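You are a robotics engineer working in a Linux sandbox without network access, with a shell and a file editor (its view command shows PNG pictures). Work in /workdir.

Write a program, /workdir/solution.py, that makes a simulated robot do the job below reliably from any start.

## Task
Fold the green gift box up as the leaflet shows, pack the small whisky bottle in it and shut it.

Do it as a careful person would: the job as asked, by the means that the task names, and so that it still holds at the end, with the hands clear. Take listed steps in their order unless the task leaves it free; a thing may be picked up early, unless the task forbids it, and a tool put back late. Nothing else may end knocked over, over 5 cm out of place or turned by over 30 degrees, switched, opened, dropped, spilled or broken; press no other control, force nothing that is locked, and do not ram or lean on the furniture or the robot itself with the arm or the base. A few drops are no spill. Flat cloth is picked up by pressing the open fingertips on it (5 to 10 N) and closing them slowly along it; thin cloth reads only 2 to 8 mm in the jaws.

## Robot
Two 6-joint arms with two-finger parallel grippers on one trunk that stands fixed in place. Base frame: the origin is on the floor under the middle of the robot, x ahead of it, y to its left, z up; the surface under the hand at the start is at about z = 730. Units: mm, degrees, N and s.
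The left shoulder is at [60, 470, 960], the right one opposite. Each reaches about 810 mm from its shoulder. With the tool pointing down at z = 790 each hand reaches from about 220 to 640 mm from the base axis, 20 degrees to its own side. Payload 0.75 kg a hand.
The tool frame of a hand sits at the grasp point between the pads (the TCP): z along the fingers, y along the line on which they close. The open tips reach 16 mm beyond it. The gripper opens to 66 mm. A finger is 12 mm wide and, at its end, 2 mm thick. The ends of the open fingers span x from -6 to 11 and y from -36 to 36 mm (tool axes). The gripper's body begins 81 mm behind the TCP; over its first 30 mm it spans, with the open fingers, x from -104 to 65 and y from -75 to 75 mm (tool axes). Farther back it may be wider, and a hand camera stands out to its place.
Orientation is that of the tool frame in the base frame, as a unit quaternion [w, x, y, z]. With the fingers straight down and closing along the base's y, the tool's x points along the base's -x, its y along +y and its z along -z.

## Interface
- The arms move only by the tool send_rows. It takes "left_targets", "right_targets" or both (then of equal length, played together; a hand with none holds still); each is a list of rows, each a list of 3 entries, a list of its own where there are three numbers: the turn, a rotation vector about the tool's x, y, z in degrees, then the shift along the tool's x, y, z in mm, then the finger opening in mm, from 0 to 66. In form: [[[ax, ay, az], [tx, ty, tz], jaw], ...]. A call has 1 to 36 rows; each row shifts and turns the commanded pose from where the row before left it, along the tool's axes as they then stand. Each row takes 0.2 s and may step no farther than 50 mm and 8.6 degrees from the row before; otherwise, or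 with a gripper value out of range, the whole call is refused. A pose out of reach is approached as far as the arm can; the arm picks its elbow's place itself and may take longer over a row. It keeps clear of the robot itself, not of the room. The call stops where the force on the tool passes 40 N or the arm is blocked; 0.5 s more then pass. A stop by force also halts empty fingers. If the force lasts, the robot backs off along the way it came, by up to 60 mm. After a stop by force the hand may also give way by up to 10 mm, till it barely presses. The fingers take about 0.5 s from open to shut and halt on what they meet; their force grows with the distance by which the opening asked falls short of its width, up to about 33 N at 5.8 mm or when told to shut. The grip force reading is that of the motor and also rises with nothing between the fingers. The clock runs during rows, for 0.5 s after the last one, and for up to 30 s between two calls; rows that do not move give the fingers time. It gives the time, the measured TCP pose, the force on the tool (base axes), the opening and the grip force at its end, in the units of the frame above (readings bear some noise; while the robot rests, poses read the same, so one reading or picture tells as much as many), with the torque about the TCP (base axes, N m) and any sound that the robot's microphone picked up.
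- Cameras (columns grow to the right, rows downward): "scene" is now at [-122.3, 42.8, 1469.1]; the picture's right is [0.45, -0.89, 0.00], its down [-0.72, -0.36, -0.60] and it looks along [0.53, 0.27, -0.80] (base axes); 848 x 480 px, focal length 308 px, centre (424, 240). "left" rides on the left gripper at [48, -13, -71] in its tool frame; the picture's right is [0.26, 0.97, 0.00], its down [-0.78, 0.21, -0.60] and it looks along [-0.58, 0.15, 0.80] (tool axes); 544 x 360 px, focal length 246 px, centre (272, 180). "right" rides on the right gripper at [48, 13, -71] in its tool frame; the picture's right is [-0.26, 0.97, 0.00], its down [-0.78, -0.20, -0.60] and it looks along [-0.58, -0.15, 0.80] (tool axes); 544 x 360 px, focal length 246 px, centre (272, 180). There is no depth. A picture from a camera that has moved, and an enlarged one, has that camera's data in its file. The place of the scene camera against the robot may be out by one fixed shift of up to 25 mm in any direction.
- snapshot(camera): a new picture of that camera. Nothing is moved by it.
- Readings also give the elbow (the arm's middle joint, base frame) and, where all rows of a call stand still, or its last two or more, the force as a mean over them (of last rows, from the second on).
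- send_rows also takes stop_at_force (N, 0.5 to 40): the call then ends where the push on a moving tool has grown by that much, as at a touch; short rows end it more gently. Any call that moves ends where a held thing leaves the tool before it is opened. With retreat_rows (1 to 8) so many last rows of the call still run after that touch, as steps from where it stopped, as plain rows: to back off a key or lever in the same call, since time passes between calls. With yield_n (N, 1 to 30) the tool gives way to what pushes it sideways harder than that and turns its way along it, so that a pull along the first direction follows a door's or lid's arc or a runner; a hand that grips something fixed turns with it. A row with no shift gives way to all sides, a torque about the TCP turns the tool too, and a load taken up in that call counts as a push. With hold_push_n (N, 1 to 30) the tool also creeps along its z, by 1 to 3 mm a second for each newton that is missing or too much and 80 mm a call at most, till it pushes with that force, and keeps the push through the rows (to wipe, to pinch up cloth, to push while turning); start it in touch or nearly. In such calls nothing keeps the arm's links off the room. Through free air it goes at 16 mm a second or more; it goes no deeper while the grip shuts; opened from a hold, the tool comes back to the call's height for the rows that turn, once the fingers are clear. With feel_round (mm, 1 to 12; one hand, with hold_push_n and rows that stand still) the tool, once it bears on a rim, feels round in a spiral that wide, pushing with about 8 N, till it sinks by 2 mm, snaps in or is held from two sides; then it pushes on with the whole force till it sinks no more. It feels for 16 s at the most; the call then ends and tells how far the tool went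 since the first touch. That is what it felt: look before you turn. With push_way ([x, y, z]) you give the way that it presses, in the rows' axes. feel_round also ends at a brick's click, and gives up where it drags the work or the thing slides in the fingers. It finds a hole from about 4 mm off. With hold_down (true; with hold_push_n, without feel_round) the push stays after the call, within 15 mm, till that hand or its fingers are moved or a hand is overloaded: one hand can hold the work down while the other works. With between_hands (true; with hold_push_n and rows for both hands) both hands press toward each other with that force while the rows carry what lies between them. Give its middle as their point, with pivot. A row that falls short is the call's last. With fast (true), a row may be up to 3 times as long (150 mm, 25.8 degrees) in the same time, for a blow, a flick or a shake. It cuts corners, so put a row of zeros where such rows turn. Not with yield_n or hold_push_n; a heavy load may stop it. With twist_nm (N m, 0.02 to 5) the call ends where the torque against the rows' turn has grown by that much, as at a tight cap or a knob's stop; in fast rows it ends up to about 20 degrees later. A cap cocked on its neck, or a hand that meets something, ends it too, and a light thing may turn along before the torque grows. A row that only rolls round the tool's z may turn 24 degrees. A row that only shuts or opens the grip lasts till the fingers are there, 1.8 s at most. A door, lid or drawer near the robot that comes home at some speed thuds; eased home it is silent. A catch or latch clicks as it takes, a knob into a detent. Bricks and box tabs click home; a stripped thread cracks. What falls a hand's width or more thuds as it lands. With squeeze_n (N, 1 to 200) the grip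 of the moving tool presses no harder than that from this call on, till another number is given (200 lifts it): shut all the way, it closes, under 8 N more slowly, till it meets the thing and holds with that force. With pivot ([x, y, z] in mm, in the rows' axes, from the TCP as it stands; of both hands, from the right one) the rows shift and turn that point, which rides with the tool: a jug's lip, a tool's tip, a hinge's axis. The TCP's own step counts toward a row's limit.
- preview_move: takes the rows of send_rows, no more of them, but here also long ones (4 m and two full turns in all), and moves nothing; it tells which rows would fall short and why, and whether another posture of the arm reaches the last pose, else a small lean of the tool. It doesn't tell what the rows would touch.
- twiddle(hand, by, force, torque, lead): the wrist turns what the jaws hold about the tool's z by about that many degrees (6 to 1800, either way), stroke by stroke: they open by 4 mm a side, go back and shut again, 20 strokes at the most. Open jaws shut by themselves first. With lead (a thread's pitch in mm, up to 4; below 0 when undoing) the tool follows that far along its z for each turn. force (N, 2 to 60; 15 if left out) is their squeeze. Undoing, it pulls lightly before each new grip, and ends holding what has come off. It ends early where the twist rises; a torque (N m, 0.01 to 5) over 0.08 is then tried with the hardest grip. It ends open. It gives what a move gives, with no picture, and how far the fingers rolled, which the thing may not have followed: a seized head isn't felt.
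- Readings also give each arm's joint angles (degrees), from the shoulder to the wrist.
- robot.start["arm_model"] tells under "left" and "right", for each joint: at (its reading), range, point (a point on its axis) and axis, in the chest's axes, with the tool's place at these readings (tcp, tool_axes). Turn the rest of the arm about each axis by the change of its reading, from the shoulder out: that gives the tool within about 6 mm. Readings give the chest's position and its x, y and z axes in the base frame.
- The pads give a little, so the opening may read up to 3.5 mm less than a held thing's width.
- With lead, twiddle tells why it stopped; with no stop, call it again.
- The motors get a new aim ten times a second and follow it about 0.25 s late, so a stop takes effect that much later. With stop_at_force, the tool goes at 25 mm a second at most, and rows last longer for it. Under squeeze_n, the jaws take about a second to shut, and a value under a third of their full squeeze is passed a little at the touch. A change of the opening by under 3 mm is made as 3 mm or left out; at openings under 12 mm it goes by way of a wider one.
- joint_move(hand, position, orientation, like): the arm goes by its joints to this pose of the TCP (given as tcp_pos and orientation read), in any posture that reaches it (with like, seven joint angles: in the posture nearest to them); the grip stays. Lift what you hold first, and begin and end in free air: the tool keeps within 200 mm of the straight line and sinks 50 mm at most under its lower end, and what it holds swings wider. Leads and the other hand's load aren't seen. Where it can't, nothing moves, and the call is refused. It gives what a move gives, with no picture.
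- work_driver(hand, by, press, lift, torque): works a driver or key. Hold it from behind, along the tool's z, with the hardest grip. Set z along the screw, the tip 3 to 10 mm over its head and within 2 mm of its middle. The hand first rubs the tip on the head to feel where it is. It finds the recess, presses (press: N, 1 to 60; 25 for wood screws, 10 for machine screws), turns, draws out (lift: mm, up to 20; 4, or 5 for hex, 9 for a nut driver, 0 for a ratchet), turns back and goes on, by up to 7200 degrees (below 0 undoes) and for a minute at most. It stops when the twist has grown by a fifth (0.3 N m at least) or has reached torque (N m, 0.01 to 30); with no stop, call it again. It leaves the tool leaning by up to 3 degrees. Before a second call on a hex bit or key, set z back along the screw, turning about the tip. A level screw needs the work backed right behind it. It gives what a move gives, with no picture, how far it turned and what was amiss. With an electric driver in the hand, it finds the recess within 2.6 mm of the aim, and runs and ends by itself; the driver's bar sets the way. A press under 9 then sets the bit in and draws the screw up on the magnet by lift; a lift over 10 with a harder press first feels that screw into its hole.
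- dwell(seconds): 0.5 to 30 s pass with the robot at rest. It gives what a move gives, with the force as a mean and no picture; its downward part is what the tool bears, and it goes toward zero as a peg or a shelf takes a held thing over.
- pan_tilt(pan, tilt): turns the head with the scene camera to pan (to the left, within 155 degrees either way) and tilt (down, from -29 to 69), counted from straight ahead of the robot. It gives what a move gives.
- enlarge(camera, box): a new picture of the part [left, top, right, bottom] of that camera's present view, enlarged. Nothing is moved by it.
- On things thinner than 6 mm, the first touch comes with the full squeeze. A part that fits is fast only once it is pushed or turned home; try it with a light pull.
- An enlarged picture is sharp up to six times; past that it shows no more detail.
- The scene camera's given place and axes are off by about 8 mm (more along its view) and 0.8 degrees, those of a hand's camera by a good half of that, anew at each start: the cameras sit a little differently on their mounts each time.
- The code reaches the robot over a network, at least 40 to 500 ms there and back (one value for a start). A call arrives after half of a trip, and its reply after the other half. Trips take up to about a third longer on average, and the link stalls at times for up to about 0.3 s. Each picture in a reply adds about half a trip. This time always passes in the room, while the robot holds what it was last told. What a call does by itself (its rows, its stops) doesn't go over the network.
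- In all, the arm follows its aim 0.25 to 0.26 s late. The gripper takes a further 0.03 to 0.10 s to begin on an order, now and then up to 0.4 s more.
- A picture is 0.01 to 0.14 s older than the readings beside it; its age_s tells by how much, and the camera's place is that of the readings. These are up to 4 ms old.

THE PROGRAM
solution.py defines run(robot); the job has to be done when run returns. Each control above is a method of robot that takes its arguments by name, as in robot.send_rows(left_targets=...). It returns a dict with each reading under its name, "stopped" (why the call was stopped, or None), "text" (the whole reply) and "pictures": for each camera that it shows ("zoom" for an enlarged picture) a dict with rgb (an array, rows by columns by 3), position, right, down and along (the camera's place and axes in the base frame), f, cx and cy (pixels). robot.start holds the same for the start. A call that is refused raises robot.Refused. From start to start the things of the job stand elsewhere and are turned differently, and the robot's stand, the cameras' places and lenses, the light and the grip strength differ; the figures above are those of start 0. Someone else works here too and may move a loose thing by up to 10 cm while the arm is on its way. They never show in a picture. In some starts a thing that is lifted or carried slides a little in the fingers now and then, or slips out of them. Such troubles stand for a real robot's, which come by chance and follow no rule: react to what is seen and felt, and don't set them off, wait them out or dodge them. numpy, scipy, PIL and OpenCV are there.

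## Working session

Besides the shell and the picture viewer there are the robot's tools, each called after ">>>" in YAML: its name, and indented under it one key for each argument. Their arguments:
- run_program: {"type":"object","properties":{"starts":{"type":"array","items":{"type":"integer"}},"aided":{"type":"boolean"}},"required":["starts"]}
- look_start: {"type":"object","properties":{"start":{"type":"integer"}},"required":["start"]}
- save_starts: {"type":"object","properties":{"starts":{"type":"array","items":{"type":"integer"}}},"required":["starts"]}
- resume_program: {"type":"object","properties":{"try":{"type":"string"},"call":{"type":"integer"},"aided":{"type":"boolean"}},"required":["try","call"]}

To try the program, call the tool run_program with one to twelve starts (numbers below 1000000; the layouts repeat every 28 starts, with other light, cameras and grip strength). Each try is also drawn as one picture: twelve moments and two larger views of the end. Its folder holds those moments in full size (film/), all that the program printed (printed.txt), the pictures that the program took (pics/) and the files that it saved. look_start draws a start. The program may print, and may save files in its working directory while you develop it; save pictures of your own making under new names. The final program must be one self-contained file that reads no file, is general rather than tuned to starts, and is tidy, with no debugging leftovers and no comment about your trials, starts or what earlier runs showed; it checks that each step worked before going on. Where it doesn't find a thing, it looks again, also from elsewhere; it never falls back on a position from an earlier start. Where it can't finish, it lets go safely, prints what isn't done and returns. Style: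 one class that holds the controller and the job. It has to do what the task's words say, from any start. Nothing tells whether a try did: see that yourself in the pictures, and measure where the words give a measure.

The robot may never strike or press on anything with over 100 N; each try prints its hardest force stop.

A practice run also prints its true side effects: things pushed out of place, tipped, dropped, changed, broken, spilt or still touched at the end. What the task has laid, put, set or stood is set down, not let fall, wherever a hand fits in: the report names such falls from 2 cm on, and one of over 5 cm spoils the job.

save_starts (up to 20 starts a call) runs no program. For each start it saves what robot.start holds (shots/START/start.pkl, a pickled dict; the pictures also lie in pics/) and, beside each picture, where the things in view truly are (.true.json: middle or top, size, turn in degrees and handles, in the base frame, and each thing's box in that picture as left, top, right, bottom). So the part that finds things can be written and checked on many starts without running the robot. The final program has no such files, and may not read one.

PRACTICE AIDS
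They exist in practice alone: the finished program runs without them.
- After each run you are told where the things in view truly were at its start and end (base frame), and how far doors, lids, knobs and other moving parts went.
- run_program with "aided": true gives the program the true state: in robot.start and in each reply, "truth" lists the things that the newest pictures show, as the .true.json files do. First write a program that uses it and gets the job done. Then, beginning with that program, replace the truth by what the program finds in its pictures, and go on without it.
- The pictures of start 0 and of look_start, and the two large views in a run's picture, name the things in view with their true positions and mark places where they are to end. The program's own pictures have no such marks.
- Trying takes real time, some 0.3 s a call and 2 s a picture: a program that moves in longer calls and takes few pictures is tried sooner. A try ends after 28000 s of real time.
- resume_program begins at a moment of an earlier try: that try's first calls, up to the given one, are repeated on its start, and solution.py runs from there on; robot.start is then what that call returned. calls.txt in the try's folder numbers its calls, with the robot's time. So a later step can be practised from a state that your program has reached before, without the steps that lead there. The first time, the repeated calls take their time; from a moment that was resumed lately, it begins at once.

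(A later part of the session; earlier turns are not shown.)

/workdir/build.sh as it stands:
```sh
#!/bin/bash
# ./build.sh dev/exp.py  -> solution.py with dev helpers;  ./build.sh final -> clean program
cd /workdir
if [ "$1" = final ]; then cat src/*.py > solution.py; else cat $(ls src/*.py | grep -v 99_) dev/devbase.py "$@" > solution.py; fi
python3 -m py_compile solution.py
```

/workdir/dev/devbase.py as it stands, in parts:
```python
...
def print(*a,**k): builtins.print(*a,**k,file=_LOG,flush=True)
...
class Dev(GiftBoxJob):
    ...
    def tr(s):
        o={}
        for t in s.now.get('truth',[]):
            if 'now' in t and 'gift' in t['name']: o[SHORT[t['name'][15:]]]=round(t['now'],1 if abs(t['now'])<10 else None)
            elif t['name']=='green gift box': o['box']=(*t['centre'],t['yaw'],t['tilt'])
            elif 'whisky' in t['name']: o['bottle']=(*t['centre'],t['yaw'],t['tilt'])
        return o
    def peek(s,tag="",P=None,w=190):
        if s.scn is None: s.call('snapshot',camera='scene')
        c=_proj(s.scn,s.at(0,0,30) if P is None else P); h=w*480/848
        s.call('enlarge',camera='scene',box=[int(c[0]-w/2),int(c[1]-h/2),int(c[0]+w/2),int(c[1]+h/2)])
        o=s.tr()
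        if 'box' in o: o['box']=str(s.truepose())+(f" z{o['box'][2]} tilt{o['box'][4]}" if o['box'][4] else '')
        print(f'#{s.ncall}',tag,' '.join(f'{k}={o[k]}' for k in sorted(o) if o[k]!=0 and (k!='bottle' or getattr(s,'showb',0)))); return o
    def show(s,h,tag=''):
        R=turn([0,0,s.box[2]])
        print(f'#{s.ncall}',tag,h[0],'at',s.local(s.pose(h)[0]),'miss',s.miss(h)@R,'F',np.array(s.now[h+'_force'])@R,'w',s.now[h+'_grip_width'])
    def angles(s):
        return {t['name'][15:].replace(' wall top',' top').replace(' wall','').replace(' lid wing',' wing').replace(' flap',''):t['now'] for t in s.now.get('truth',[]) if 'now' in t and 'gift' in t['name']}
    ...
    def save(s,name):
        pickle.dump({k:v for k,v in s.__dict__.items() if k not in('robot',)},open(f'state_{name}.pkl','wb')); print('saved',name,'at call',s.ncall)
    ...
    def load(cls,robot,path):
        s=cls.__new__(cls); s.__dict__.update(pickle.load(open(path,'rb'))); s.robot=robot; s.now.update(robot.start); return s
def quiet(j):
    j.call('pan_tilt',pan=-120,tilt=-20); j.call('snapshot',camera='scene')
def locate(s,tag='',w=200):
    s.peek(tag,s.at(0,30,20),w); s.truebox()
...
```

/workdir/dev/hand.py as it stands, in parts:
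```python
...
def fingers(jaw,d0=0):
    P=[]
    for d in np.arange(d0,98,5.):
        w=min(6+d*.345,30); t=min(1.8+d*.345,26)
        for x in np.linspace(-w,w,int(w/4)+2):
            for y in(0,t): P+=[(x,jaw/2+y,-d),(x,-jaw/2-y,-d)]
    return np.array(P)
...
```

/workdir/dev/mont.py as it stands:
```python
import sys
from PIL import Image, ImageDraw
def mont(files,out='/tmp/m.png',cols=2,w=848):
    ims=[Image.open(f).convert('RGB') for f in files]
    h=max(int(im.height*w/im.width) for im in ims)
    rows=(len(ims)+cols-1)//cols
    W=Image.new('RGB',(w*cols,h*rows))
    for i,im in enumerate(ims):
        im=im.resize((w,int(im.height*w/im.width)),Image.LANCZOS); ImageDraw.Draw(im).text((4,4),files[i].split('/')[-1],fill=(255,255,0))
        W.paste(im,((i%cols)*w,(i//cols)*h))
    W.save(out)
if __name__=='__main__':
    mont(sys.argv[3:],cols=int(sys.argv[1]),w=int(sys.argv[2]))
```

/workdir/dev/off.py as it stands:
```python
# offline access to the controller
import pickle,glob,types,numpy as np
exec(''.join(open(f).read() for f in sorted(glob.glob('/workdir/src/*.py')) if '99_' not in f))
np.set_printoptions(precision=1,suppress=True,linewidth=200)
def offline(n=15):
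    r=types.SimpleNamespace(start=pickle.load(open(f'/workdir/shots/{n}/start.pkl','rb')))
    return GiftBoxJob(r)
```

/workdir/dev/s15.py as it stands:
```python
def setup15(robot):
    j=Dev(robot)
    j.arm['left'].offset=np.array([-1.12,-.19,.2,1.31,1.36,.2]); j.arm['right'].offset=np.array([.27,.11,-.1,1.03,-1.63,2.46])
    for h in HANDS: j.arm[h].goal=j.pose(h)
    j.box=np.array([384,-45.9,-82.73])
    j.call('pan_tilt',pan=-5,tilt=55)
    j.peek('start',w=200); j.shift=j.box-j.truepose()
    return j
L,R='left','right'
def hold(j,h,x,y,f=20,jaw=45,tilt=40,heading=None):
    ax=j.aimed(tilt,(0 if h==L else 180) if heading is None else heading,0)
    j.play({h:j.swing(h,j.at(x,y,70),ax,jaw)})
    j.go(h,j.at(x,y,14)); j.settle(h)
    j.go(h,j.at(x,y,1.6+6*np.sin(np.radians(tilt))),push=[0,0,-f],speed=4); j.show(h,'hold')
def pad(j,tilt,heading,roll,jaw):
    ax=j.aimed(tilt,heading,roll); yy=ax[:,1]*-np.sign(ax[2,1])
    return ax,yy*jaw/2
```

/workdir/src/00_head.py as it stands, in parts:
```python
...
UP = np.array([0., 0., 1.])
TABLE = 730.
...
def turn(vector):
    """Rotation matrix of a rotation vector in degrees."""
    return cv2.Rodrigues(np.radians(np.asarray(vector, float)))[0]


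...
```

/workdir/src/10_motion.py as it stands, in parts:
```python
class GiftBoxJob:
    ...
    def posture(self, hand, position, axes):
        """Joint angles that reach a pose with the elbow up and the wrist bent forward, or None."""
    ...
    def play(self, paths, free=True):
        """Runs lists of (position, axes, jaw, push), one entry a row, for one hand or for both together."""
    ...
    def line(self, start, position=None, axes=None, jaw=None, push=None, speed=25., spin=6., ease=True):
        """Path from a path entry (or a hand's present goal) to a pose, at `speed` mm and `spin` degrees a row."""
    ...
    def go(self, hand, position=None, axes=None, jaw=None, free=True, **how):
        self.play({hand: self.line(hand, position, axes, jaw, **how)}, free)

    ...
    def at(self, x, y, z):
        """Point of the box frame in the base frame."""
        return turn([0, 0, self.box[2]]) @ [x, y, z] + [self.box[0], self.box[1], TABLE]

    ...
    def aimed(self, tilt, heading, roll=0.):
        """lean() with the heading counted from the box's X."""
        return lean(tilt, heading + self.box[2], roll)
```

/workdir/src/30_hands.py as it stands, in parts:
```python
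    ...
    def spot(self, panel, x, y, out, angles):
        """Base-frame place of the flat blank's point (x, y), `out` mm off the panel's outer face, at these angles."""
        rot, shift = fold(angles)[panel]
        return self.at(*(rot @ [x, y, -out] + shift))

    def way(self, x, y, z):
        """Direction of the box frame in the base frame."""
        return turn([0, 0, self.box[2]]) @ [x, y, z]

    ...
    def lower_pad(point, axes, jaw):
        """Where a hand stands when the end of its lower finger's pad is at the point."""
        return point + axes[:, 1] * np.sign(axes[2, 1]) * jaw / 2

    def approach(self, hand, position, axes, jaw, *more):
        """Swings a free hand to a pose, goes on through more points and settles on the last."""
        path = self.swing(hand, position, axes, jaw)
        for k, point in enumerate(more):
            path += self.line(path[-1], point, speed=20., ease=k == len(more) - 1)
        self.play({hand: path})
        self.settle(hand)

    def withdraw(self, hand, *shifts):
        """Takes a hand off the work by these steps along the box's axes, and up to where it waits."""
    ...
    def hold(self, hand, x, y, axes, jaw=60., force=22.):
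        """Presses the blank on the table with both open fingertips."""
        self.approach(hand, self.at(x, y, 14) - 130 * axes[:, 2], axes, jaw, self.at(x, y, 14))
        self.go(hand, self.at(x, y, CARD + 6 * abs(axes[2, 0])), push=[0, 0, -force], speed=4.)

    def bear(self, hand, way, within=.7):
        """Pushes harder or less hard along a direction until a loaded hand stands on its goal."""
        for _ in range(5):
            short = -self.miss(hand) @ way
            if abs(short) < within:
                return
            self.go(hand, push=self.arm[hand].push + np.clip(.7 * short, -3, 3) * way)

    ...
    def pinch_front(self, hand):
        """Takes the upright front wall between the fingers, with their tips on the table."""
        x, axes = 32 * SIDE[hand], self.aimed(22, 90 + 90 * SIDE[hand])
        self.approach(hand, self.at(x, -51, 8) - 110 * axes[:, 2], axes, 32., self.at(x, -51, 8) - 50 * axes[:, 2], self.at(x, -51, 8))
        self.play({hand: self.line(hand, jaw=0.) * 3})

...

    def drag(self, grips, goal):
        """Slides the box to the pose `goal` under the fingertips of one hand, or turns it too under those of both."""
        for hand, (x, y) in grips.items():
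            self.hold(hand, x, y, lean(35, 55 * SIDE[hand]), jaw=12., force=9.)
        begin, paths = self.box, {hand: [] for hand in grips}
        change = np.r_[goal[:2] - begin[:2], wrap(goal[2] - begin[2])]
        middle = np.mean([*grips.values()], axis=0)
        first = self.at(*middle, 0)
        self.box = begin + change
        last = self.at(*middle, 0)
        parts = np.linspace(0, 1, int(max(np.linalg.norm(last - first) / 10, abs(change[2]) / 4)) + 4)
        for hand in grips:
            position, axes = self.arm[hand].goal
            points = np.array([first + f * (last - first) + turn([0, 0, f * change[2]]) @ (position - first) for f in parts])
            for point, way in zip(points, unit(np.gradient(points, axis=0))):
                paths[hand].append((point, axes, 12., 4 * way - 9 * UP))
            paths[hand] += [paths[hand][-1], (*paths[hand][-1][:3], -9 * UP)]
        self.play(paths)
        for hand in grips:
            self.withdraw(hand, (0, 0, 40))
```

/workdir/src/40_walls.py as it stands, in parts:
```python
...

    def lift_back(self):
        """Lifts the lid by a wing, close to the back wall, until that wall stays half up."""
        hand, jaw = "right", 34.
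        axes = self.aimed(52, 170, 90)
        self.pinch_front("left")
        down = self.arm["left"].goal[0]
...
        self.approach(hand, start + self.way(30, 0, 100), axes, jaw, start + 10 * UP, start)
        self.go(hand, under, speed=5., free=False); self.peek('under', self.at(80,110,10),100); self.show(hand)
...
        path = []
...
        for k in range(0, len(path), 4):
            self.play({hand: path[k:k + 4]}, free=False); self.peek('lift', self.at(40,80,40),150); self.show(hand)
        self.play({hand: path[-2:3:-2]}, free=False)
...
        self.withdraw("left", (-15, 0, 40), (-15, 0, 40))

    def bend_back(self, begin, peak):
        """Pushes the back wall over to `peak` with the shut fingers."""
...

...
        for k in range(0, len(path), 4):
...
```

View /tmp/m.png

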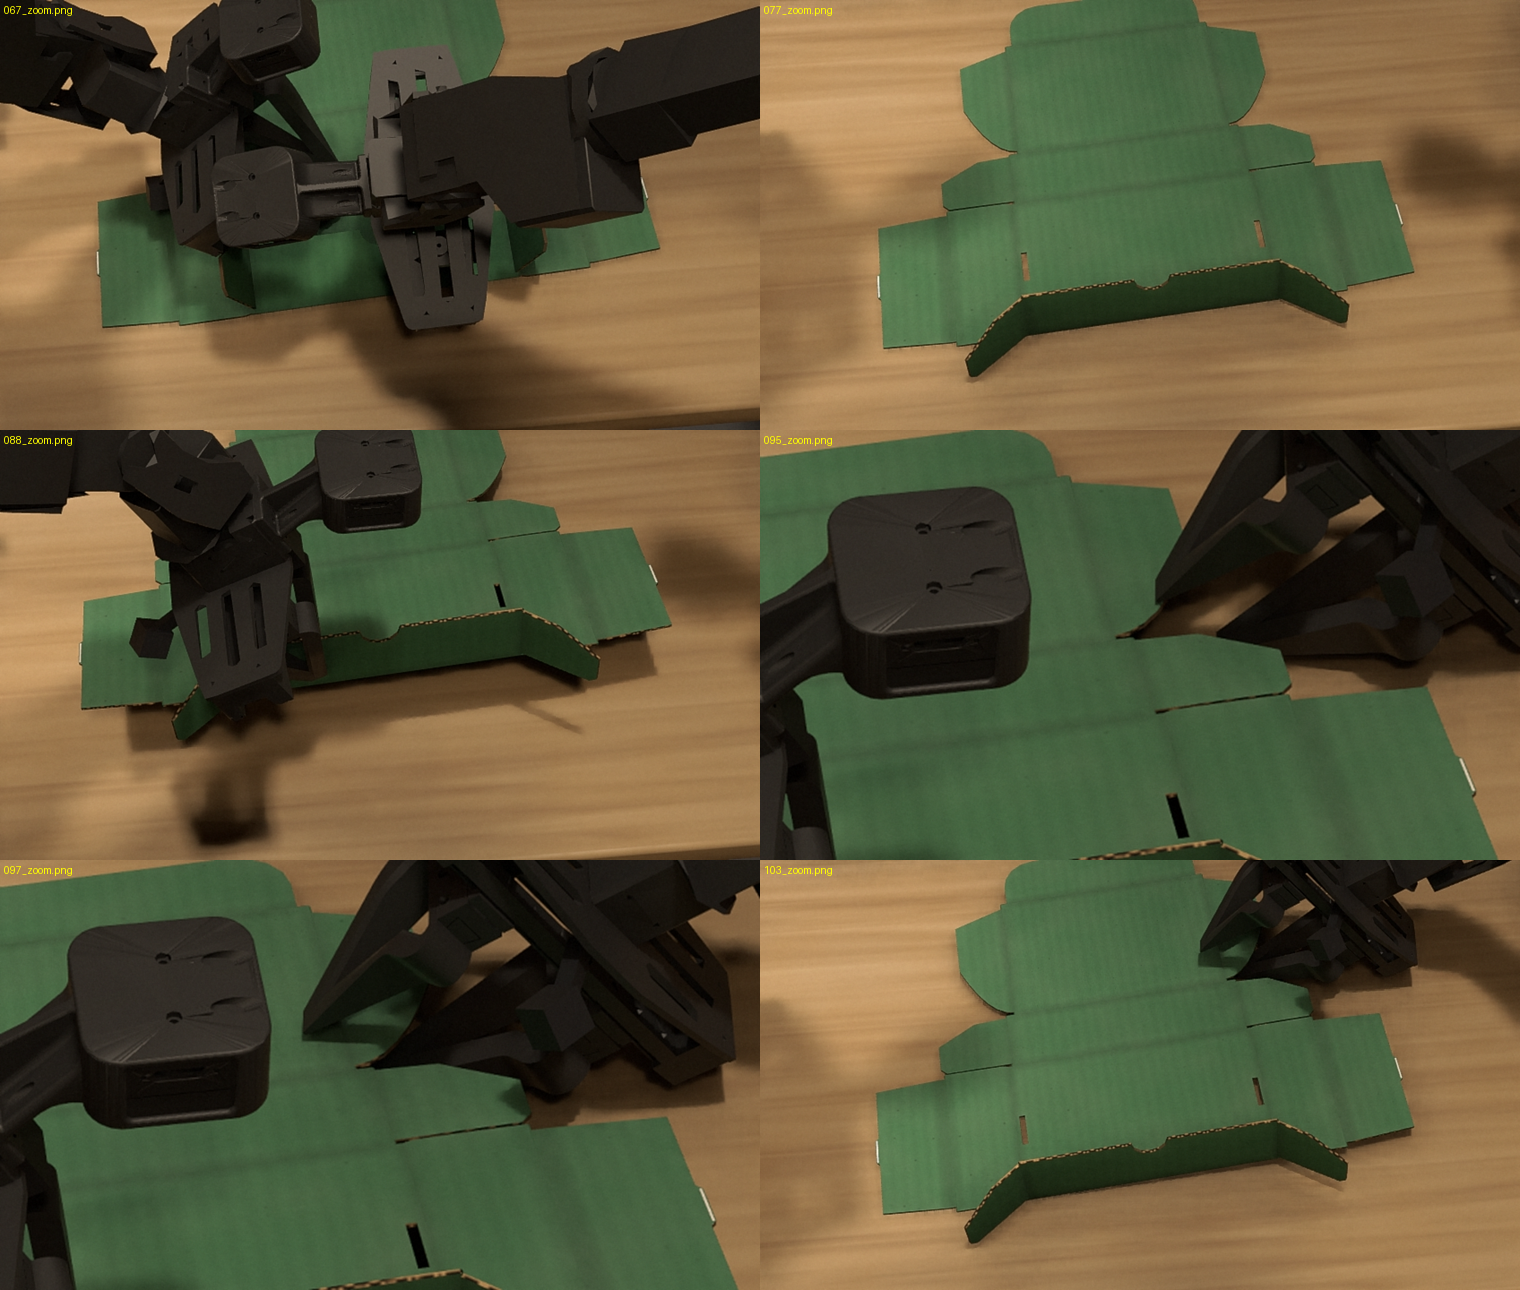

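```bash
cd /workdir
python3 - <<'E'
s=open('src/40_walls.py').read()
a=s.index("    def lift_back(")
s=s[:a]+'''    def lift_back(self):
        """Lifts the lid by a wing, close to the back wall, until that wall stays half up."""
        hand, jaw = "right", 34.
        axes = self.aimed(52, 170, 90)
        self.pinch_front("left")
        down = self.arm["left"].goal[0]
        self.go("left", down + 45 * UP, speed=6.)
        start, under = (self.lower_pad(self.at(x, 108, 3), axes, jaw) for x in (112, 74))
        self.approach(hand, start + self.way(30, 0, 100), axes, jaw, start + 10 * UP, start)
        self.go(hand, under, speed=5., free=False); self.peek('under', self.at(80,110,10),100); self.show(hand)
        self.press_front("left", down); self.locate('held')
        path = []
        for angle in range(15, 96, 5):
            axes = self.aimed(55, np.interp(angle, [10, 95], [170, 188]), 100 - angle)
            point = self.spot("back", 74, 106, np.interp(angle, [15, 80], [8, 0]), {"back": angle})
            path.append((point + axes[:, 1] * jaw / 2, axes, jaw, np.zeros(3)))
        for k in range(0, len(path), 4):
            self.play({hand: path[k:k + 4]}, free=False); self.peek('lift', self.at(40,80,40),150); self.show(hand)
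        self.play({hand: path[-2:3:-2]}, free=False)
        self.withdraw(hand, (35, 0, 14), (40, 0, 60))
        self.withdraw("left", (-15, 0, 40), (-15, 0, 40))

    def bend_back(self, begin, peak):
        """Pushes the back wall over to `peak` with the shut fingers."""
        def place(angle, off=0.):
            tilt, heading, x, y, out = (np.interp(angle, [45, 90, 125, 160], values) for values in (
                (58, 50, 40, 30), (200, 212, 210, 205), (72, 62, 45, 35), (101, 91, 87, 87), (12, 3, 3, 3)))
            push = self.way(*turn([angle, 0, 0])[:, 2]) * np.interp(angle, [60, 120, 160], [0, 2, 6]) * (not off)
            return self.spot("back", x, y, out + off, {"back": angle}), self.aimed(tilt, heading), 0., push

        hand = "right"
        start, axes = place(begin, 10)[:2]
        self.approach(hand, start + self.way(75, 20, 90), axes, 0., start + self.way(45, 10, 16), start)
        path = [place(angle) for angle in np.linspace(begin, peak, int(peak - begin) // 5)]
        for k in range(0, len(path), 4):
            self.play({hand: path[k:k + 4]}, free=False); self.peek('bend', self.at(40,30,40),150); self.show(hand)
        self.bear(hand, self.way(*turn([peak, 0, 0])[:, 2])); self.peek('max', self.at(40,30,40),150); self.show(hand)
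        self.play({hand: [place(angle, 1) for angle in np.linspace(peak, 75, 12)]}, free=False)
        self.withdraw(hand, (35, 20, 25), (40, 0, 60))
'''
s=s.replace("        for k in range(0,len(path),9): self.play({hand: path[k:k+9]}); self.show(hand, self.tr().get('F'))\n","        self.play({hand: path})\n")
open('src/40_walls.py','w').write(s)
s=open('src/30_hands.py').read()
b=s.index("    def drag(")
s=s[:b]+'''    def press_front(self, hand, down):
        """Sets the pinched box down and holds its floor on the table with the finger that is inside the front wall."""
        self.go(hand, down, speed=6.)
        self.play({hand: self.line(hand, jaw=24.) * 3})
        self.go(hand, [*down[:2], TABLE + 3.5], push=-20 * UP, speed=3.)

'''+s[b:]
open('src/30_hands.py','w').write(s)
E
cat > dev/e19.py <<'E'
def run(robot):
    j=Dev.load(robot,'/workdir/runs/026_start15/state_front.pkl'); at=j.at
    j.lift_back(); j.locate('back A'); j.save('backA')
    j.hold(L,-147,0,j.aimed(45,0)); j.locate('held')
    j.bend_back(max(j.angles().get('back',0),45),160); j.locate('back B'); j.save('backB')
    quiet(j)
E
./build.sh dev/s15.py dev/e19.py && python3 dev/dry.py runs/026_start15/state_front.pkl
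```

```text
call 30 {'tees right': 6}
dry ok: calls 49 time 70
```

>>> resume_program:
  try: "026_start15"
  call: 56
  aided: true

```text
start 15: the program crashed; ended at 181 s after 33 calls; force stops 1, the hardest at 40 N; side effects: gift box left inner is still touched; picture: runs/027_start15/film.png
truly, at the start (base frame, mm): green gift box middle [382.0, -50.0, 731.0], turned -83.0 degrees; small whisky bottle middle [469.0, 257.0, 796.0], turned 32.0 degrees; green gift box inside top [386.0, -50.0, 732.0], turned -83.0 degrees; green gift box front wall middle [311.0, -58.0, 731.0], turned to 0.0 degrees (shut 90.0, open 0.0); green gift box right front ear middle [324.0, -158.0, 731.0], turned to -0.0 degrees (shut 90.0, open 0.0); green gift box right outer wall middle [394.0, -152.0, 731.0], turned to -0.0 degrees (shut 90.0, open 0.0); green gift box right wall top middle [397.0, -175.0, 731.0], turned to 0.0 degrees (shut 90.0, open 0.0); green gift box left inner wall middle [366.0, 97.0, 731.0], turned to 0.0 degrees (shut 90.0, open 0.0); green gift box right inner wall middle [399.0, -197.0, 731.0], turned to 0.0 degrees (shut 90.0, open 0.0); green gift box back wall middle [454.0, -42.0, 731.0], turned to -0.0 degrees (shut 90.0, open 0.0); green gift box left wall top middle [368.0, 74.0, 731.0], turned to 0.0 degrees (shut 90.0, open 0.0); green gift box left front ear middle [301.0, 41.0, 731.0], turned to -0.0 degrees (shut 90.0, open 0.0); green gift box right back ear middle [464.0, -142.0, 731.0], turned to 0.0 degrees (shut 90.0, open 0.0); green gift box left outer wall middle [371.0, 51.0, 731.0], turned to -0.0 degrees (shut 90.0, open 0.0); end post middle [496.0, 405.0, 753.0], turned 90.0 degrees; green gift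 box left back ear middle [441.0, 57.0, 731.0], turned to 0.0 degrees (shut 90.0, open 0.0)
truly, at the end (base frame, mm): green gift box middle [386.0, -20.0, 731.0], turned -85.0 degrees; small whisky bottle middle [469.0, 257.0, 796.0], turned 32.0 degrees; green gift box inside top [390.0, -19.0, 732.0], turned -85.0 degrees; green gift box left inner wall middle [372.0, 128.0, 731.0], turned to 0.2 degrees (shut 90.0, open 0.0); green gift box left wall top middle [374.0, 105.0, 731.0], turned to -0.2 degrees (shut 90.0, open 0.0); green gift box left outer wall middle [376.0, 82.0, 731.0], turned to -0.0 degrees (shut 90.0, open 0.0); green gift box left front ear middle [314.0, 70.0, 751.0], turned to -36.5 degrees (shut 90.0, open 0.0); green gift box left back ear middle [442.0, 86.0, 744.0], turned to 0.2 degrees (shut 90.0, open 0.0); green gift box left lid wing middle [500.0, 79.0, 793.0], turned to 0.2 degrees (shut 90.0, open 0.0); green gift box front wall middle [335.0, -24.0, 752.0], turned to 91.2 degrees (shut 90.0, open 0.0); green gift box back wall middle [453.0, -13.0, 745.0], turned to 40.2 degrees (shut 90.0, open 0.0); green gift box lid middle [506.0, -8.0, 791.0], turned to 0.7 degrees (shut 90.0, open 0.0); green gift box right inner wall middle [400.0, -167.0, 731.0], turned to 0.0 degrees (shut 90.0, open 0.0); green gift box tuck flap middle [557.0, -4.0, 835.0], turned to 0.0 degrees (shut 90.0, open 0.0); green gift box right front ear middle [332.0, -121.0, 751.0], turned to -36.5 degrees (shut 90.0, open 0.0); green gift box right wall top middle [398.0, -144.0, 731.0], turned to 0.0 degrees (shut 90.0, open 0.0)
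truly, parts that move: green gift box front wall turns from 90 (shut) to 0 (open) degrees: 0 at the start, 0 to 161.3 on the way, 91.2 at the end; green gift box right front ear turns from 90 (shut) to 0 (open) degrees: -0 at the start, -72.5 to -0 on the way, -36.5 at the end; green gift box right outer wall turns from 90 (shut) to 0 (open) degrees: -0 at the start, -0 to 0.3 on the way, 0.2 at the end; green gift box right wall top turns from 90 (shut) to 0 (open) degrees: 0 at the start, 0 to 0 on the way, 0 at the end; green gift box left inner wall turns from 90 (shut) to 0 (open) degrees: 0 at the start, 0 to 0.2 on the way, 0.2 at the end; green gift box right inner wall turns from 90 (shut) to 0 (open) degrees: 0 at the start, 0 to 0 on the way, 0 at the end; green gift box back wall turns from 90 (shut) to 0 (open) degrees: -0 at the start, -0 to 87.7 on the way, 40.2 at the end; green gift box left wall top turns from 90 (shut) to 0 (open) degrees: 0 at the start, -0.2 to 0.1 on the way, -0.2 at the end
Traceback (most recent call last):
  File "solution.py", line 547, in run
    j.hold(L,-147,0,j.aimed(45,0)); j.locate('held')
    ~~~~~~^^^^^^^^^^^^^^^^^^^^^^^^
  File "solution.py", line 342, in hold
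    self.go(hand, self.at(x, y, CARD + 6 * abs(axes[2, 0])), push=[0, 0, -force], speed=4.)
    ~~~~~~~^^^^^^^^^^^^^^^^^^^^^^^^^^^^^^^^^^^^^^^^^^^^^^^^^^^^^^^^^^^^^^^^^^^^^^^^^^^^^^^^
  File "solution.py", line 276, in go
    self.play({hand: self.line(hand, position, axes, jaw, **how)}, free)
    ~~~~~~~~~^^^^^^^^^^^^^^^^^^^^^^^^^^^^^^^^^^^^^^^^^^^^^^^^^^^^^^^^^^^
  File "solution.py", line 227, in play
    raise Failed(reply["stopped"])
<run_path>.Failed: stopped in row 6 (left hand): the force on the tool passed its limit at 40 N (the readings are from after the stop); the commanded pose is now the measured one
```

```bash
cd /workdir && ./ll 300
```

```text
#66 under F=83 box=[381.9 -16.5 -85.1] z763.0 tilt8 ebR=0.3 efL=-36 oL=0.3 oR=0.3 tL=0.1 wR=0.2
#66 r at [ 64.7 111.8 18.2] miss [1. 2. 1.8] F [ 4.2 -6.4 2.4] w 34.2
#70 held B=9.9 F=91 box=[384.6 -18.6 -84.7] ebR=0.8 efL=-36 lid=1.1 oL=0.9 oR=0.2 tL=0.1 wR=7.9
#72 lift B=16 F=91 box=[384.5 -18.6 -84.6] z732.0 tilt1 ebR=0.8 efL=-36 lid=3.4 oL=0.9 oR=0.2 tL=0.1 wR=14
#72 r at [68.2 97.4 28.2] miss [ 3.9 0.2 -7.2] F [-2.1 7.7 -8. ] w 34.6
#74 lift B=32 F=91 box=[384.2 -18.6 -84.7] z734.0 tilt3 ebL=0.2 ebR=0.8 efL=-36 lid=3.3 oL=0.9 oR=0.2 tL=0.1 wR=20
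#74 r at [71.7 81.1 44.4] miss [ 5.5 2.1 -6.3] F [-1.8 7.4 -7.9] w 34.6
#76 lift B=54 F=91 box=[383.8 -18.6 -84.7] z734.0 tilt3 ebL=0.2 ebR=0.8 efL=-36 lid=1.8 oL=0.9 oR=0.2 tL=0.1 wR=18
#76 r at [75.9 61.1 54.3] miss [ 6. 4.3 -4.4] F [-1.4 7.9 -6.5] w 34.6
#78 lift B=81 F=91 box=[384.6 -18.4 -84.6] ebL=0.2 ebR=0.8 efL=-36 efR=-37 lid=2.0 oL=0.9 oR=0.2 tL=0.1 wR=10
#78 r at [79.4 41.2 56.7] miss [ 5.1 6.2 -1.5] F [-2. 8.2 -6.4] w 34.2
#80 lift B=88 F=91 box=[384.6 -18.4 -84.6] ebL=0.2 ebR=0.8 efL=-36 efR=-36 lid=2.0 oL=0.9 oR=0.2 tL=0.1 wR=9.9
#80 r at [80. 35.4 56.6] miss [ 4.5 5.3 -0.3] F [-1.1 5.9 -3.4] w 34.2
#87 back A box=[386. -19.2 -84.5] ebL=0.2 ebR=0.8 efL=-36 efR=-36 oL=0.9 oR=0.2 tL=0.1 wL=0.2 wR=7.5
saved backA at call 87
```

```bash
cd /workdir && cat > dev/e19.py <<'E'
def run(robot):
    j=Dev.load(robot,'/workdir/runs/027_start15/state_backA.pkl'); at=j.at
    print(j.arm[L].bias,j.arm[L].band,j.arm[R].bias,j.arm[R].band)
    j.hold(L,-147,0,j.aimed(45,0),force=10); j.show(L); j.go(L,push=-15*UP); j.show(L); j.locate('held')
    j.bend_back(42,160); j.locate('back B'); j.save('backB')
    quiet(j)
E
./build.sh dev/s15.py dev/e19.py && python3 dev/dry.py runs/027_start15/state_backA.pkl
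```

```text
Traceback (most recent call last):
  File "/workdir/dev/dry.py", line 53, in <module>
    m=Mock(); G['run'](m); print('dry ok: calls',m.n,'time',round(m.t))
              ~~~~~~~~^^^
  File "solution.py", line 548, in run
    j.bend_back(42,160); j.locate('back B'); j.save('backB')
    ~~~~~~~~~~~^^^^^^^^
  File "solution.py", line 460, in bend_back
    self.approach(hand, start + self.way(75, 20, 90), axes, 0., start + self.way(45, 10, 16), start)
    ~~~~~~~~~~~~~^^^^^^^^^^^^^^^^^^^^^^^^^^^^^^^^^^^^^^^^^^^^^^^^^^^^^^^^^^^^^^^^^^^^^^^^^^^^^^^^^^^
  File "solution.py", line 324, in approach
    self.play({hand: path})
    ~~~~~~~~~^^^^^^^^^^^^^^
  File "solution.py", line 218, in play
    rows[hand] += self.row(hand, *path[k])
                  ~~~~~~~~^^^^^^^^^^^^^^^^
  File "/workdir/dev/dry.py", line 51, in row
    a=s.arm[h]; a.bias=a.bias*0; a.band=a.band*0; return _row(s,h,position,axes,jaw,push*0+1e-9*push)
                                                         ~~~~^^^^^^^^^^^^^^^^^^^^^^^^^^^^^^^^^^^^^^^^
  File "solution.py", line 192, in row
    raise Failed(f"the {hand} hand cannot reach {np.round(position)}")
sol.Failed: the right hand cannot reach [499. -77. 748.]
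```

>>> resume_program:
  try: "027_start15"
  call: 87
  aided: true

```text
start 15: the program crashed; ended at 183 s after 5 calls; force stops 0; side effects: gift box left inner is still touched; picture: runs/028_start15/film.png
truly, at the start (base frame, mm): green gift box middle [382.0, -50.0, 731.0], turned -83.0 degrees; small whisky bottle middle [469.0, 257.0, 796.0], turned 32.0 degrees; green gift box inside top [386.0, -50.0, 732.0], turned -83.0 degrees; green gift box front wall middle [311.0, -58.0, 731.0], turned to 0.0 degrees (shut 90.0, open 0.0); green gift box right front ear middle [324.0, -158.0, 731.0], turned to -0.0 degrees (shut 90.0, open 0.0); green gift box right outer wall middle [394.0, -152.0, 731.0], turned to -0.0 degrees (shut 90.0, open 0.0); green gift box right wall top middle [397.0, -175.0, 731.0], turned to 0.0 degrees (shut 90.0, open 0.0); green gift box left inner wall middle [366.0, 97.0, 731.0], turned to 0.0 degrees (shut 90.0, open 0.0); green gift box right inner wall middle [399.0, -197.0, 731.0], turned to 0.0 degrees (shut 90.0, open 0.0); green gift box back wall middle [454.0, -42.0, 731.0], turned to -0.0 degrees (shut 90.0, open 0.0); green gift box left wall top middle [368.0, 74.0, 731.0], turned to 0.0 degrees (shut 90.0, open 0.0); green gift box left front ear middle [301.0, 41.0, 731.0], turned to -0.0 degrees (shut 90.0, open 0.0); green gift box right back ear middle [464.0, -142.0, 731.0], turned to 0.0 degrees (shut 90.0, open 0.0); green gift box left outer wall middle [371.0, 51.0, 731.0], turned to -0.0 degrees (shut 90.0, open 0.0); end post middle [496.0, 405.0, 753.0], turned 90.0 degrees; green gift box left back ear middle [441.0, 57.0, 731.0], turned to 0.0 degrees (shut 90.0, open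 0.0)
truly, at the end (base frame, mm): green gift box middle [386.0, -20.0, 731.0], turned -85.0 degrees; small whisky bottle middle [469.0, 257.0, 796.0], turned 32.0 degrees; green gift box inside top [390.0, -20.0, 732.0], turned -85.0 degrees; green gift box left inner wall middle [372.0, 127.0, 731.0], turned to 0.0 degrees (shut 90.0, open 0.0); green gift box left wall top middle [375.0, 105.0, 731.0], turned to -0.0 degrees (shut 90.0, open 0.0); green gift box left outer wall middle [377.0, 82.0, 731.0], turned to -0.0 degrees (shut 90.0, open 0.0); green gift box left back ear middle [442.0, 86.0, 744.0], turned to 0.2 degrees (shut 90.0, open 0.0); green gift box left front ear middle [314.0, 69.0, 751.0], turned to -36.5 degrees (shut 90.0, open 0.0); green gift box left lid wing middle [500.0, 79.0, 792.0], turned to 0.2 degrees (shut 90.0, open 0.0); green gift box front wall middle [336.0, -25.0, 752.0], turned to 91.2 degrees (shut 90.0, open 0.0); green gift box back wall middle [453.0, -14.0, 745.0], turned to 40.1 degrees (shut 90.0, open 0.0); green gift box lid middle [507.0, -9.0, 791.0], turned to 0.7 degrees (shut 90.0, open 0.0); green gift box right inner wall middle [400.0, -167.0, 731.0], turned to 0.0 degrees (shut 90.0, open 0.0); green gift box tuck flap middle [558.0, -4.0, 835.0], turned to 0.0 degrees (shut 90.0, open 0.0); green gift box right front ear middle [332.0, -121.0, 751.0], turned to -36.5 degrees (shut 90.0, open 0.0); green gift box right wall top middle [398.0, -145.0, 731.0], turned to 0.0 degrees (shut 90.0, open 0.0)
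truly, parts that move: green gift box front wall turns from 90 (shut) to 0 (open) degrees: 0 at the start, 0 to 94.8 on the way, 91.2 at the end; green gift box right front ear turns from 90 (shut) to 0 (open) degrees: -0 at the start, -36.6 to -0 on the way, -36.5 at the end; green gift box right outer wall turns from 90 (shut) to 0 (open) degrees: -0 at the start, -0 to 0.3 on the way, 0.2 at the end; green gift box right wall top turns from 90 (shut) to 0 (open) degrees: 0 at the start, 0 to 0 on the way, 0 at the end; green gift box left inner wall turns from 90 (shut) to 0 (open) degrees: 0 at the start, 0 to 0 on the way, 0 at the end; green gift box right inner wall turns from 90 (shut) to 0 (open) degrees: 0 at the start, 0 to 0 on the way, 0 at the end; green gift box back wall turns from 90 (shut) to 0 (open) degrees: -0 at the start, -0 to 87.7 on the way, 40.1 at the end; green gift box left wall top turns from 90 (shut) to 0 (open) degrees: 0 at the start, 0 to 0.1 on the way, -0 at the end
Traceback (most recent call last):
  File "solution.py", line 548, in run
    j.bend_back(42,160); j.locate('back B'); j.save('backB')
    ~~~~~~~~~~~^^^^^^^^
  File "solution.py", line 460, in bend_back
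    self.approach(hand, start + self.way(75, 20, 90), axes, 0., start + self.way(45, 10, 16), start)
    ~~~~~~~~~~~~~^^^^^^^^^^^^^^^^^^^^^^^^^^^^^^^^^^^^^^^^^^^^^^^^^^^^^^^^^^^^^^^^^^^^^^^^^^^^^^^^^^^
  File "solution.py", line 324, in approach
    self.play({hand: path})
    ~~~~~~~~~^^^^^^^^^^^^^^
  File "solution.py", line 218, in play
    rows[hand] += self.row(hand, *path[k])
                  ~~~~~~~~^^^^^^^^^^^^^^^^
  File "solution.py", line 192, in row
    raise Failed(f"the {hand} hand cannot reach {np.round(position)}")
<run_path>.Failed: the right hand cannot reach [499. -78. 748.]
```

```bash
cd /workdir && ./ll 300
```

```text
[-0.1 -0.1 0.2 0.4 -0.2 -0.1] [0.2 0.6 0.2 0.2 0.2 0.3] [-0.2 0. -0. -0.6 -0. -0.2] [0.3 0.5 0.3 0.1 0.1 0.3]
#90 l at [-148.3 0.6 7.6] miss [-1.3 0.6 1.8] F [-7.6 -6.5 23.3] w 59.8
#91 l at [-148.1 1. 7.4] miss [-1.1 1. 1.6] F [-5. -7.9 26.5] w 60.2
#92 held B=40 F=91 box=[386.4 -20.1 -84.5] ebL=0.2 efL=-36 efR=-36 lid=0.7 wL=0.2
```

```bash
cd /workdir && cat > /tmp/a.py <<'E'
exec(open('dev/off.py').read())
j=offline()
for box in ([386,-20,-84.5],[400,0,-90],[430,-30,-90],[350,0,-90]):
  j.box=np.array(box,float)
  for a,t,h,x,y,o,r in((42,58,195,72,101,22,20),(90,50,212,62,91,3,30),(125,40,210,45,87,3,30),(160,30,205,35,87,3,30)):
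    print(box,a,j.posture('right',j.spot('back',x,y,o,{'back':a}),j.aimed(t,h,r)))
E
python3 /tmp/a.py
```

```text
[386, -20, -84.5] 42 [ 23.5  65.3  59.1  64.   70.4 -99. ]
[386, -20, -84.5] 90 [ 28.3  60.7  58.2  50.5  78.2 -88.1]
[386, -20, -84.5] 125 [ 33.7  54.4  67.4  44.1  67.3 -83. ]
[386, -20, -84.5] 160 [ 38.9  50.7  73.9  36.3  56.5 -72.5]
[400, 0, -90] 42 [ 24.3  64.   62.   67.4  65.  -98.3]
[400, 0, -90] 90 [ 29.1  60.4  58.9  52.8  73.7 -84.9]
[400, 0, -90] 125 [ 34.6  55.2  65.7  45.4  64.  -78. ]
[400, 0, -90] 160 [ 39.9  52.4  70.3  36.2  54.8 -65.9]
[430, -30, -90] 42 [ 20.2  67.5  54.4  64.1  69.8 -95.7]
[430, -30, -90] 90 [ 24.9  63.5  52.4  50.8  78.7 -84.5]
[430, -30, -90] 125 [ 30.2  57.1  61.7  43.8  68.2 -79.4]
[430, -30, -90] 160 [ 35.3  53.4  68.2  35.4  58.  -68.8]
[350, 0, -90] 42 [  26.7   56.5   79.    73.3   60.1 -107.7]
[350, 0, -90] 90 [ 31.8  52.3  76.2  56.6  66.6 -91.5]
[350, 0, -90] 125 [ 37.8  48.2  80.5  49.5  56.8 -82.5]
[350, 0, -90] 160 [ 43.6  46.2  83.3  39.9  47.6 -68.2]
```

```bash
cd /workdir && sed -i 's/(58, 50, 40, 30), (200, 212, 210, 205), (72, 62, 45, 35)/(56, 48, 40, 30), (186, 208, 208, 205), (72, 62, 45, 35)/; s/start + self.way(75, 20, 90), axes, 0., start + self.way(45, 10, 16), start/start + self.way(75, 10, 90), axes, 0., start + self.way(45, 5, 16), start/' src/40_walls.py && ./build.sh dev/s15.py dev/e19.py && python3 dev/dry.py runs/027_start15/state_backA.pkl
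```

```text
call 5 {'tees right': 5}
dry ok: calls 24 time 30
```

>>> resume_program:
  try: "027_start15"
  call: 87
  aided: true

```text
start 15: the program ran to its end; ended at 226 s after 34 calls; force stops 0; side effects: gift box left inner is still touched; picture: runs/029_start15/film.png
truly, at the start (base frame, mm): green gift box middle [382.0, -50.0, 731.0], turned -83.0 degrees; small whisky bottle middle [469.0, 257.0, 796.0], turned 32.0 degrees; green gift box inside top [386.0, -50.0, 732.0], turned -83.0 degrees; green gift box front wall middle [311.0, -58.0, 731.0], turned to 0.0 degrees (shut 90.0, open 0.0); green gift box right front ear middle [324.0, -158.0, 731.0], turned to -0.0 degrees (shut 90.0, open 0.0); green gift box right outer wall middle [394.0, -152.0, 731.0], turned to -0.0 degrees (shut 90.0, open 0.0); green gift box right wall top middle [397.0, -175.0, 731.0], turned to 0.0 degrees (shut 90.0, open 0.0); green gift box left inner wall middle [366.0, 97.0, 731.0], turned to 0.0 degrees (shut 90.0, open 0.0); green gift box right inner wall middle [399.0, -197.0, 731.0], turned to 0.0 degrees (shut 90.0, open 0.0); green gift box back wall middle [454.0, -42.0, 731.0], turned to -0.0 degrees (shut 90.0, open 0.0); green gift box left wall top middle [368.0, 74.0, 731.0], turned to 0.0 degrees (shut 90.0, open 0.0); green gift box left front ear middle [301.0, 41.0, 731.0], turned to -0.0 degrees (shut 90.0, open 0.0); green gift box right back ear middle [464.0, -142.0, 731.0], turned to 0.0 degrees (shut 90.0, open 0.0); green gift box left outer wall middle [371.0, 51.0, 731.0], turned to -0.0 degrees (shut 90.0, open 0.0); end post middle [496.0, 405.0, 753.0], turned 90.0 degrees; green gift box left back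 ear middle [441.0, 57.0, 731.0], turned to 0.0 degrees (shut 90.0, open 0.0)
truly, at the end (base frame, mm): green gift box middle [384.0, -20.0, 731.0], turned -86.0 degrees; small whisky bottle middle [469.0, 257.0, 796.0], turned 32.0 degrees; green gift box inside top [387.0, -20.0, 732.0], turned -86.0 degrees; green gift box left inner wall middle [372.0, 127.0, 731.0], turned to 0.4 degrees (shut 90.0, open 0.0); green gift box left wall top middle [374.0, 105.0, 731.0], turned to -0.3 degrees (shut 90.0, open 0.0); green gift box left outer wall middle [376.0, 81.0, 731.0], turned to -0.0 degrees (shut 90.0, open 0.0); green gift box left back ear middle [432.0, 83.0, 751.0], turned to -15.4 degrees (shut 90.0, open 0.0); green gift box left front ear middle [313.0, 70.0, 751.0], turned to -36.5 degrees (shut 90.0, open 0.0); green gift box left lid wing middle [425.0, 71.0, 826.0], turned to 0.2 degrees (shut 90.0, open 0.0); green gift box front wall middle [333.0, -24.0, 752.0], turned to 91.1 degrees (shut 90.0, open 0.0); green gift box back wall middle [434.0, -16.0, 752.0], turned to 91.0 degrees (shut 90.0, open 0.0); green gift box lid middle [432.0, -16.0, 823.0], turned to 0.4 degrees (shut 90.0, open 0.0); green gift box tuck flap middle [431.0, -17.0, 891.0], turned to 0.0 degrees (shut 90.0, open 0.0); green gift box right lid wing middle [437.0, -104.0, 825.0], turned to 7.1 degrees (shut 90.0, open 0.0); green gift box right inner wall middle [395.0, -168.0, 731.0], turned to 0.0 degrees (shut 90.0, open 0.0); green gift box right front ear middle [328.0, -121.0, 751.0], turned to -36.5 degrees (shut 90.0, open 0.0)
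truly, parts that move: green gift box front wall turns from 90 (shut) to 0 (open) degrees: 0 at the start, 0 to 91.2 on the way, 91.1 at the end; green gift box right front ear turns from 90 (shut) to 0 (open) degrees: -0 at the start, -36.5 to -0 on the way, -36.5 at the end; green gift box right outer wall turns from 90 (shut) to 0 (open) degrees: -0 at the start, -0 to 0.2 on the way, 0 at the end; green gift box right wall top turns from 90 (shut) to 0 (open) degrees: 0 at the start, 0 to 0 on the way, 0 at the end; green gift box left inner wall turns from 90 (shut) to 0 (open) degrees: 0 at the start, 0 to 1.7 on the way, 0.4 at the end; green gift box right inner wall turns from 90 (shut) to 0 (open) degrees: 0 at the start, 0 to 0 on the way, 0 at the end; green gift box back wall turns from 90 (shut) to 0 (open) degrees: -0 at the start, -0 to 155.3 on the way, 91 at the end; green gift box left wall top turns from 90 (shut) to 0 (open) degrees: 0 at the start, -0.4 to 2 on the way, -0.3 at the end
```

```bash
cd /workdir && ./ll 300
```

```text
[-0.1 -0.1 0.2 0.4 -0.2 -0.1] [0.2 0.6 0.2 0.2 0.2 0.3] [-0.2 0. -0. -0.6 -0. -0.2] [0.3 0.5 0.3 0.1 0.1 0.3]
#90 l at [-148.5 0.3 7.5] miss [-1.5 0.3 1.7] F [-7.6 -6.9 23.3] w 59.5
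#91 l at [-148.3 0.5 7.4] miss [-1.3 0.5 1.6] F [-7.2 -6.5 26. ] w 59.8
#92 held B=40 F=91 box=[386. -19.5 -84.6] ebL=0.2 efL=-36 efR=-36 lid=0.7 wL=0.2
#99 bend B=43 box=[385.5 -17.4 -84. ] z744.0 tilt7 ebL=0.3 ebR=1.1 efL=-36 iL=1.7 lid=0.7 oL=3.4 oR=0.2 tL=2.0 wL=0.2 wR=7.8
#99 r at [70.4 85.8 36.2] miss [1.4 1.2 0.8] F [ 0.6 -1.3 -3.3] w 0.0
#101 bend B=68 box=[385.5 -17.2 -84.1] z741.0 tilt6 ebL=-1.2 ebR=4.7 efL=-36 iL=0.9 lid=0.7 oL=3.8 oR=0.2 tL=1.4 wL=0.2 wR=7.5
#101 r at [70.1 69.1 44.2] miss [5.7 4.7 2.9] F [ 4.7 -6.4 1.6] w 0.0
#103 bend B=85 box=[385.4 -18. -84.4] z738.0 tilt4 ebL=-1.9 ebR=3.6 efL=-36 iL=0.3 lid=-0.6 oL=2.1 oR=0.2 tL=1.5 wL=0.2 wR=6.8
#103 r at [70.9 58.1 40.6] miss [14.3 10.8 1. ] F [ 0.6 10.5 -3. ] w 0.0
#105 bend B=119 F=91 box=[385. -19.6 -84.9] ebL=-1.3 ebR=1.1 efL=-36 iL=0.4 lid=0.4 oR=0.1 tL=-0.4 wL=0.2 wR=7.4
#105 r at [48.2 33.6 32.8] miss [ 1.9 -1.1 -0.6] F [-4.4 9.3 -2.8] w 0.0
#107 bend B=140 F=91 box=[385. -19.7 -85. ] ebL=-2.5 ebR=-2.2 efL=-36 iL=0.4 lid=0.4 tL=-0.4 wL=0.2 wR=7.4
#107 r at [46.7 24.5 25.3] miss [7.1 0.3 0.2] F [-0.2 8.7 0.7] w 0.0
#109 bend B=146 F=91 box=[385. -19.7 -84.9] ebL=-8.0 ebR=-8.0 efL=-36 iL=0.3 lid=0.4 tL=-0.4 wL=0.2 wR=7.4
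#109 r at [44.4 24.4 21.7] miss [9.4 5.9 5. ] F [-0.7 7.1 4.5] w 0.0
#115 max B=155 F=91 box=[383.4 -20.3 -85.5] ebL=-34 ebR=-34 efL=-36 iL=0.3 lid=0.4 tL=-0.3 wL=0.2 wR=7.4
#115 r at [44.8 19.3 17. ] miss [9.8 0.8 0.3] F [-0.9 7.8 12.1] w 0.0
#119 back B B=91 F=91 box=[383.5 -20.2 -85.6] ebL=-15 efL=-36 efR=-36 iL=0.4 lid=0.4 tL=-0.3 wL=0.2 wR=7.1
saved backB at call 119
```

```bash
cd /workdir
rm -f /tmp/m.png; python3 dev/mont.py 2 700 $(ls runs/029_start15/pics/*zoom.png | tail -7 | sed -n '2p;4p;6,7p')
```

```text
(no output)
```

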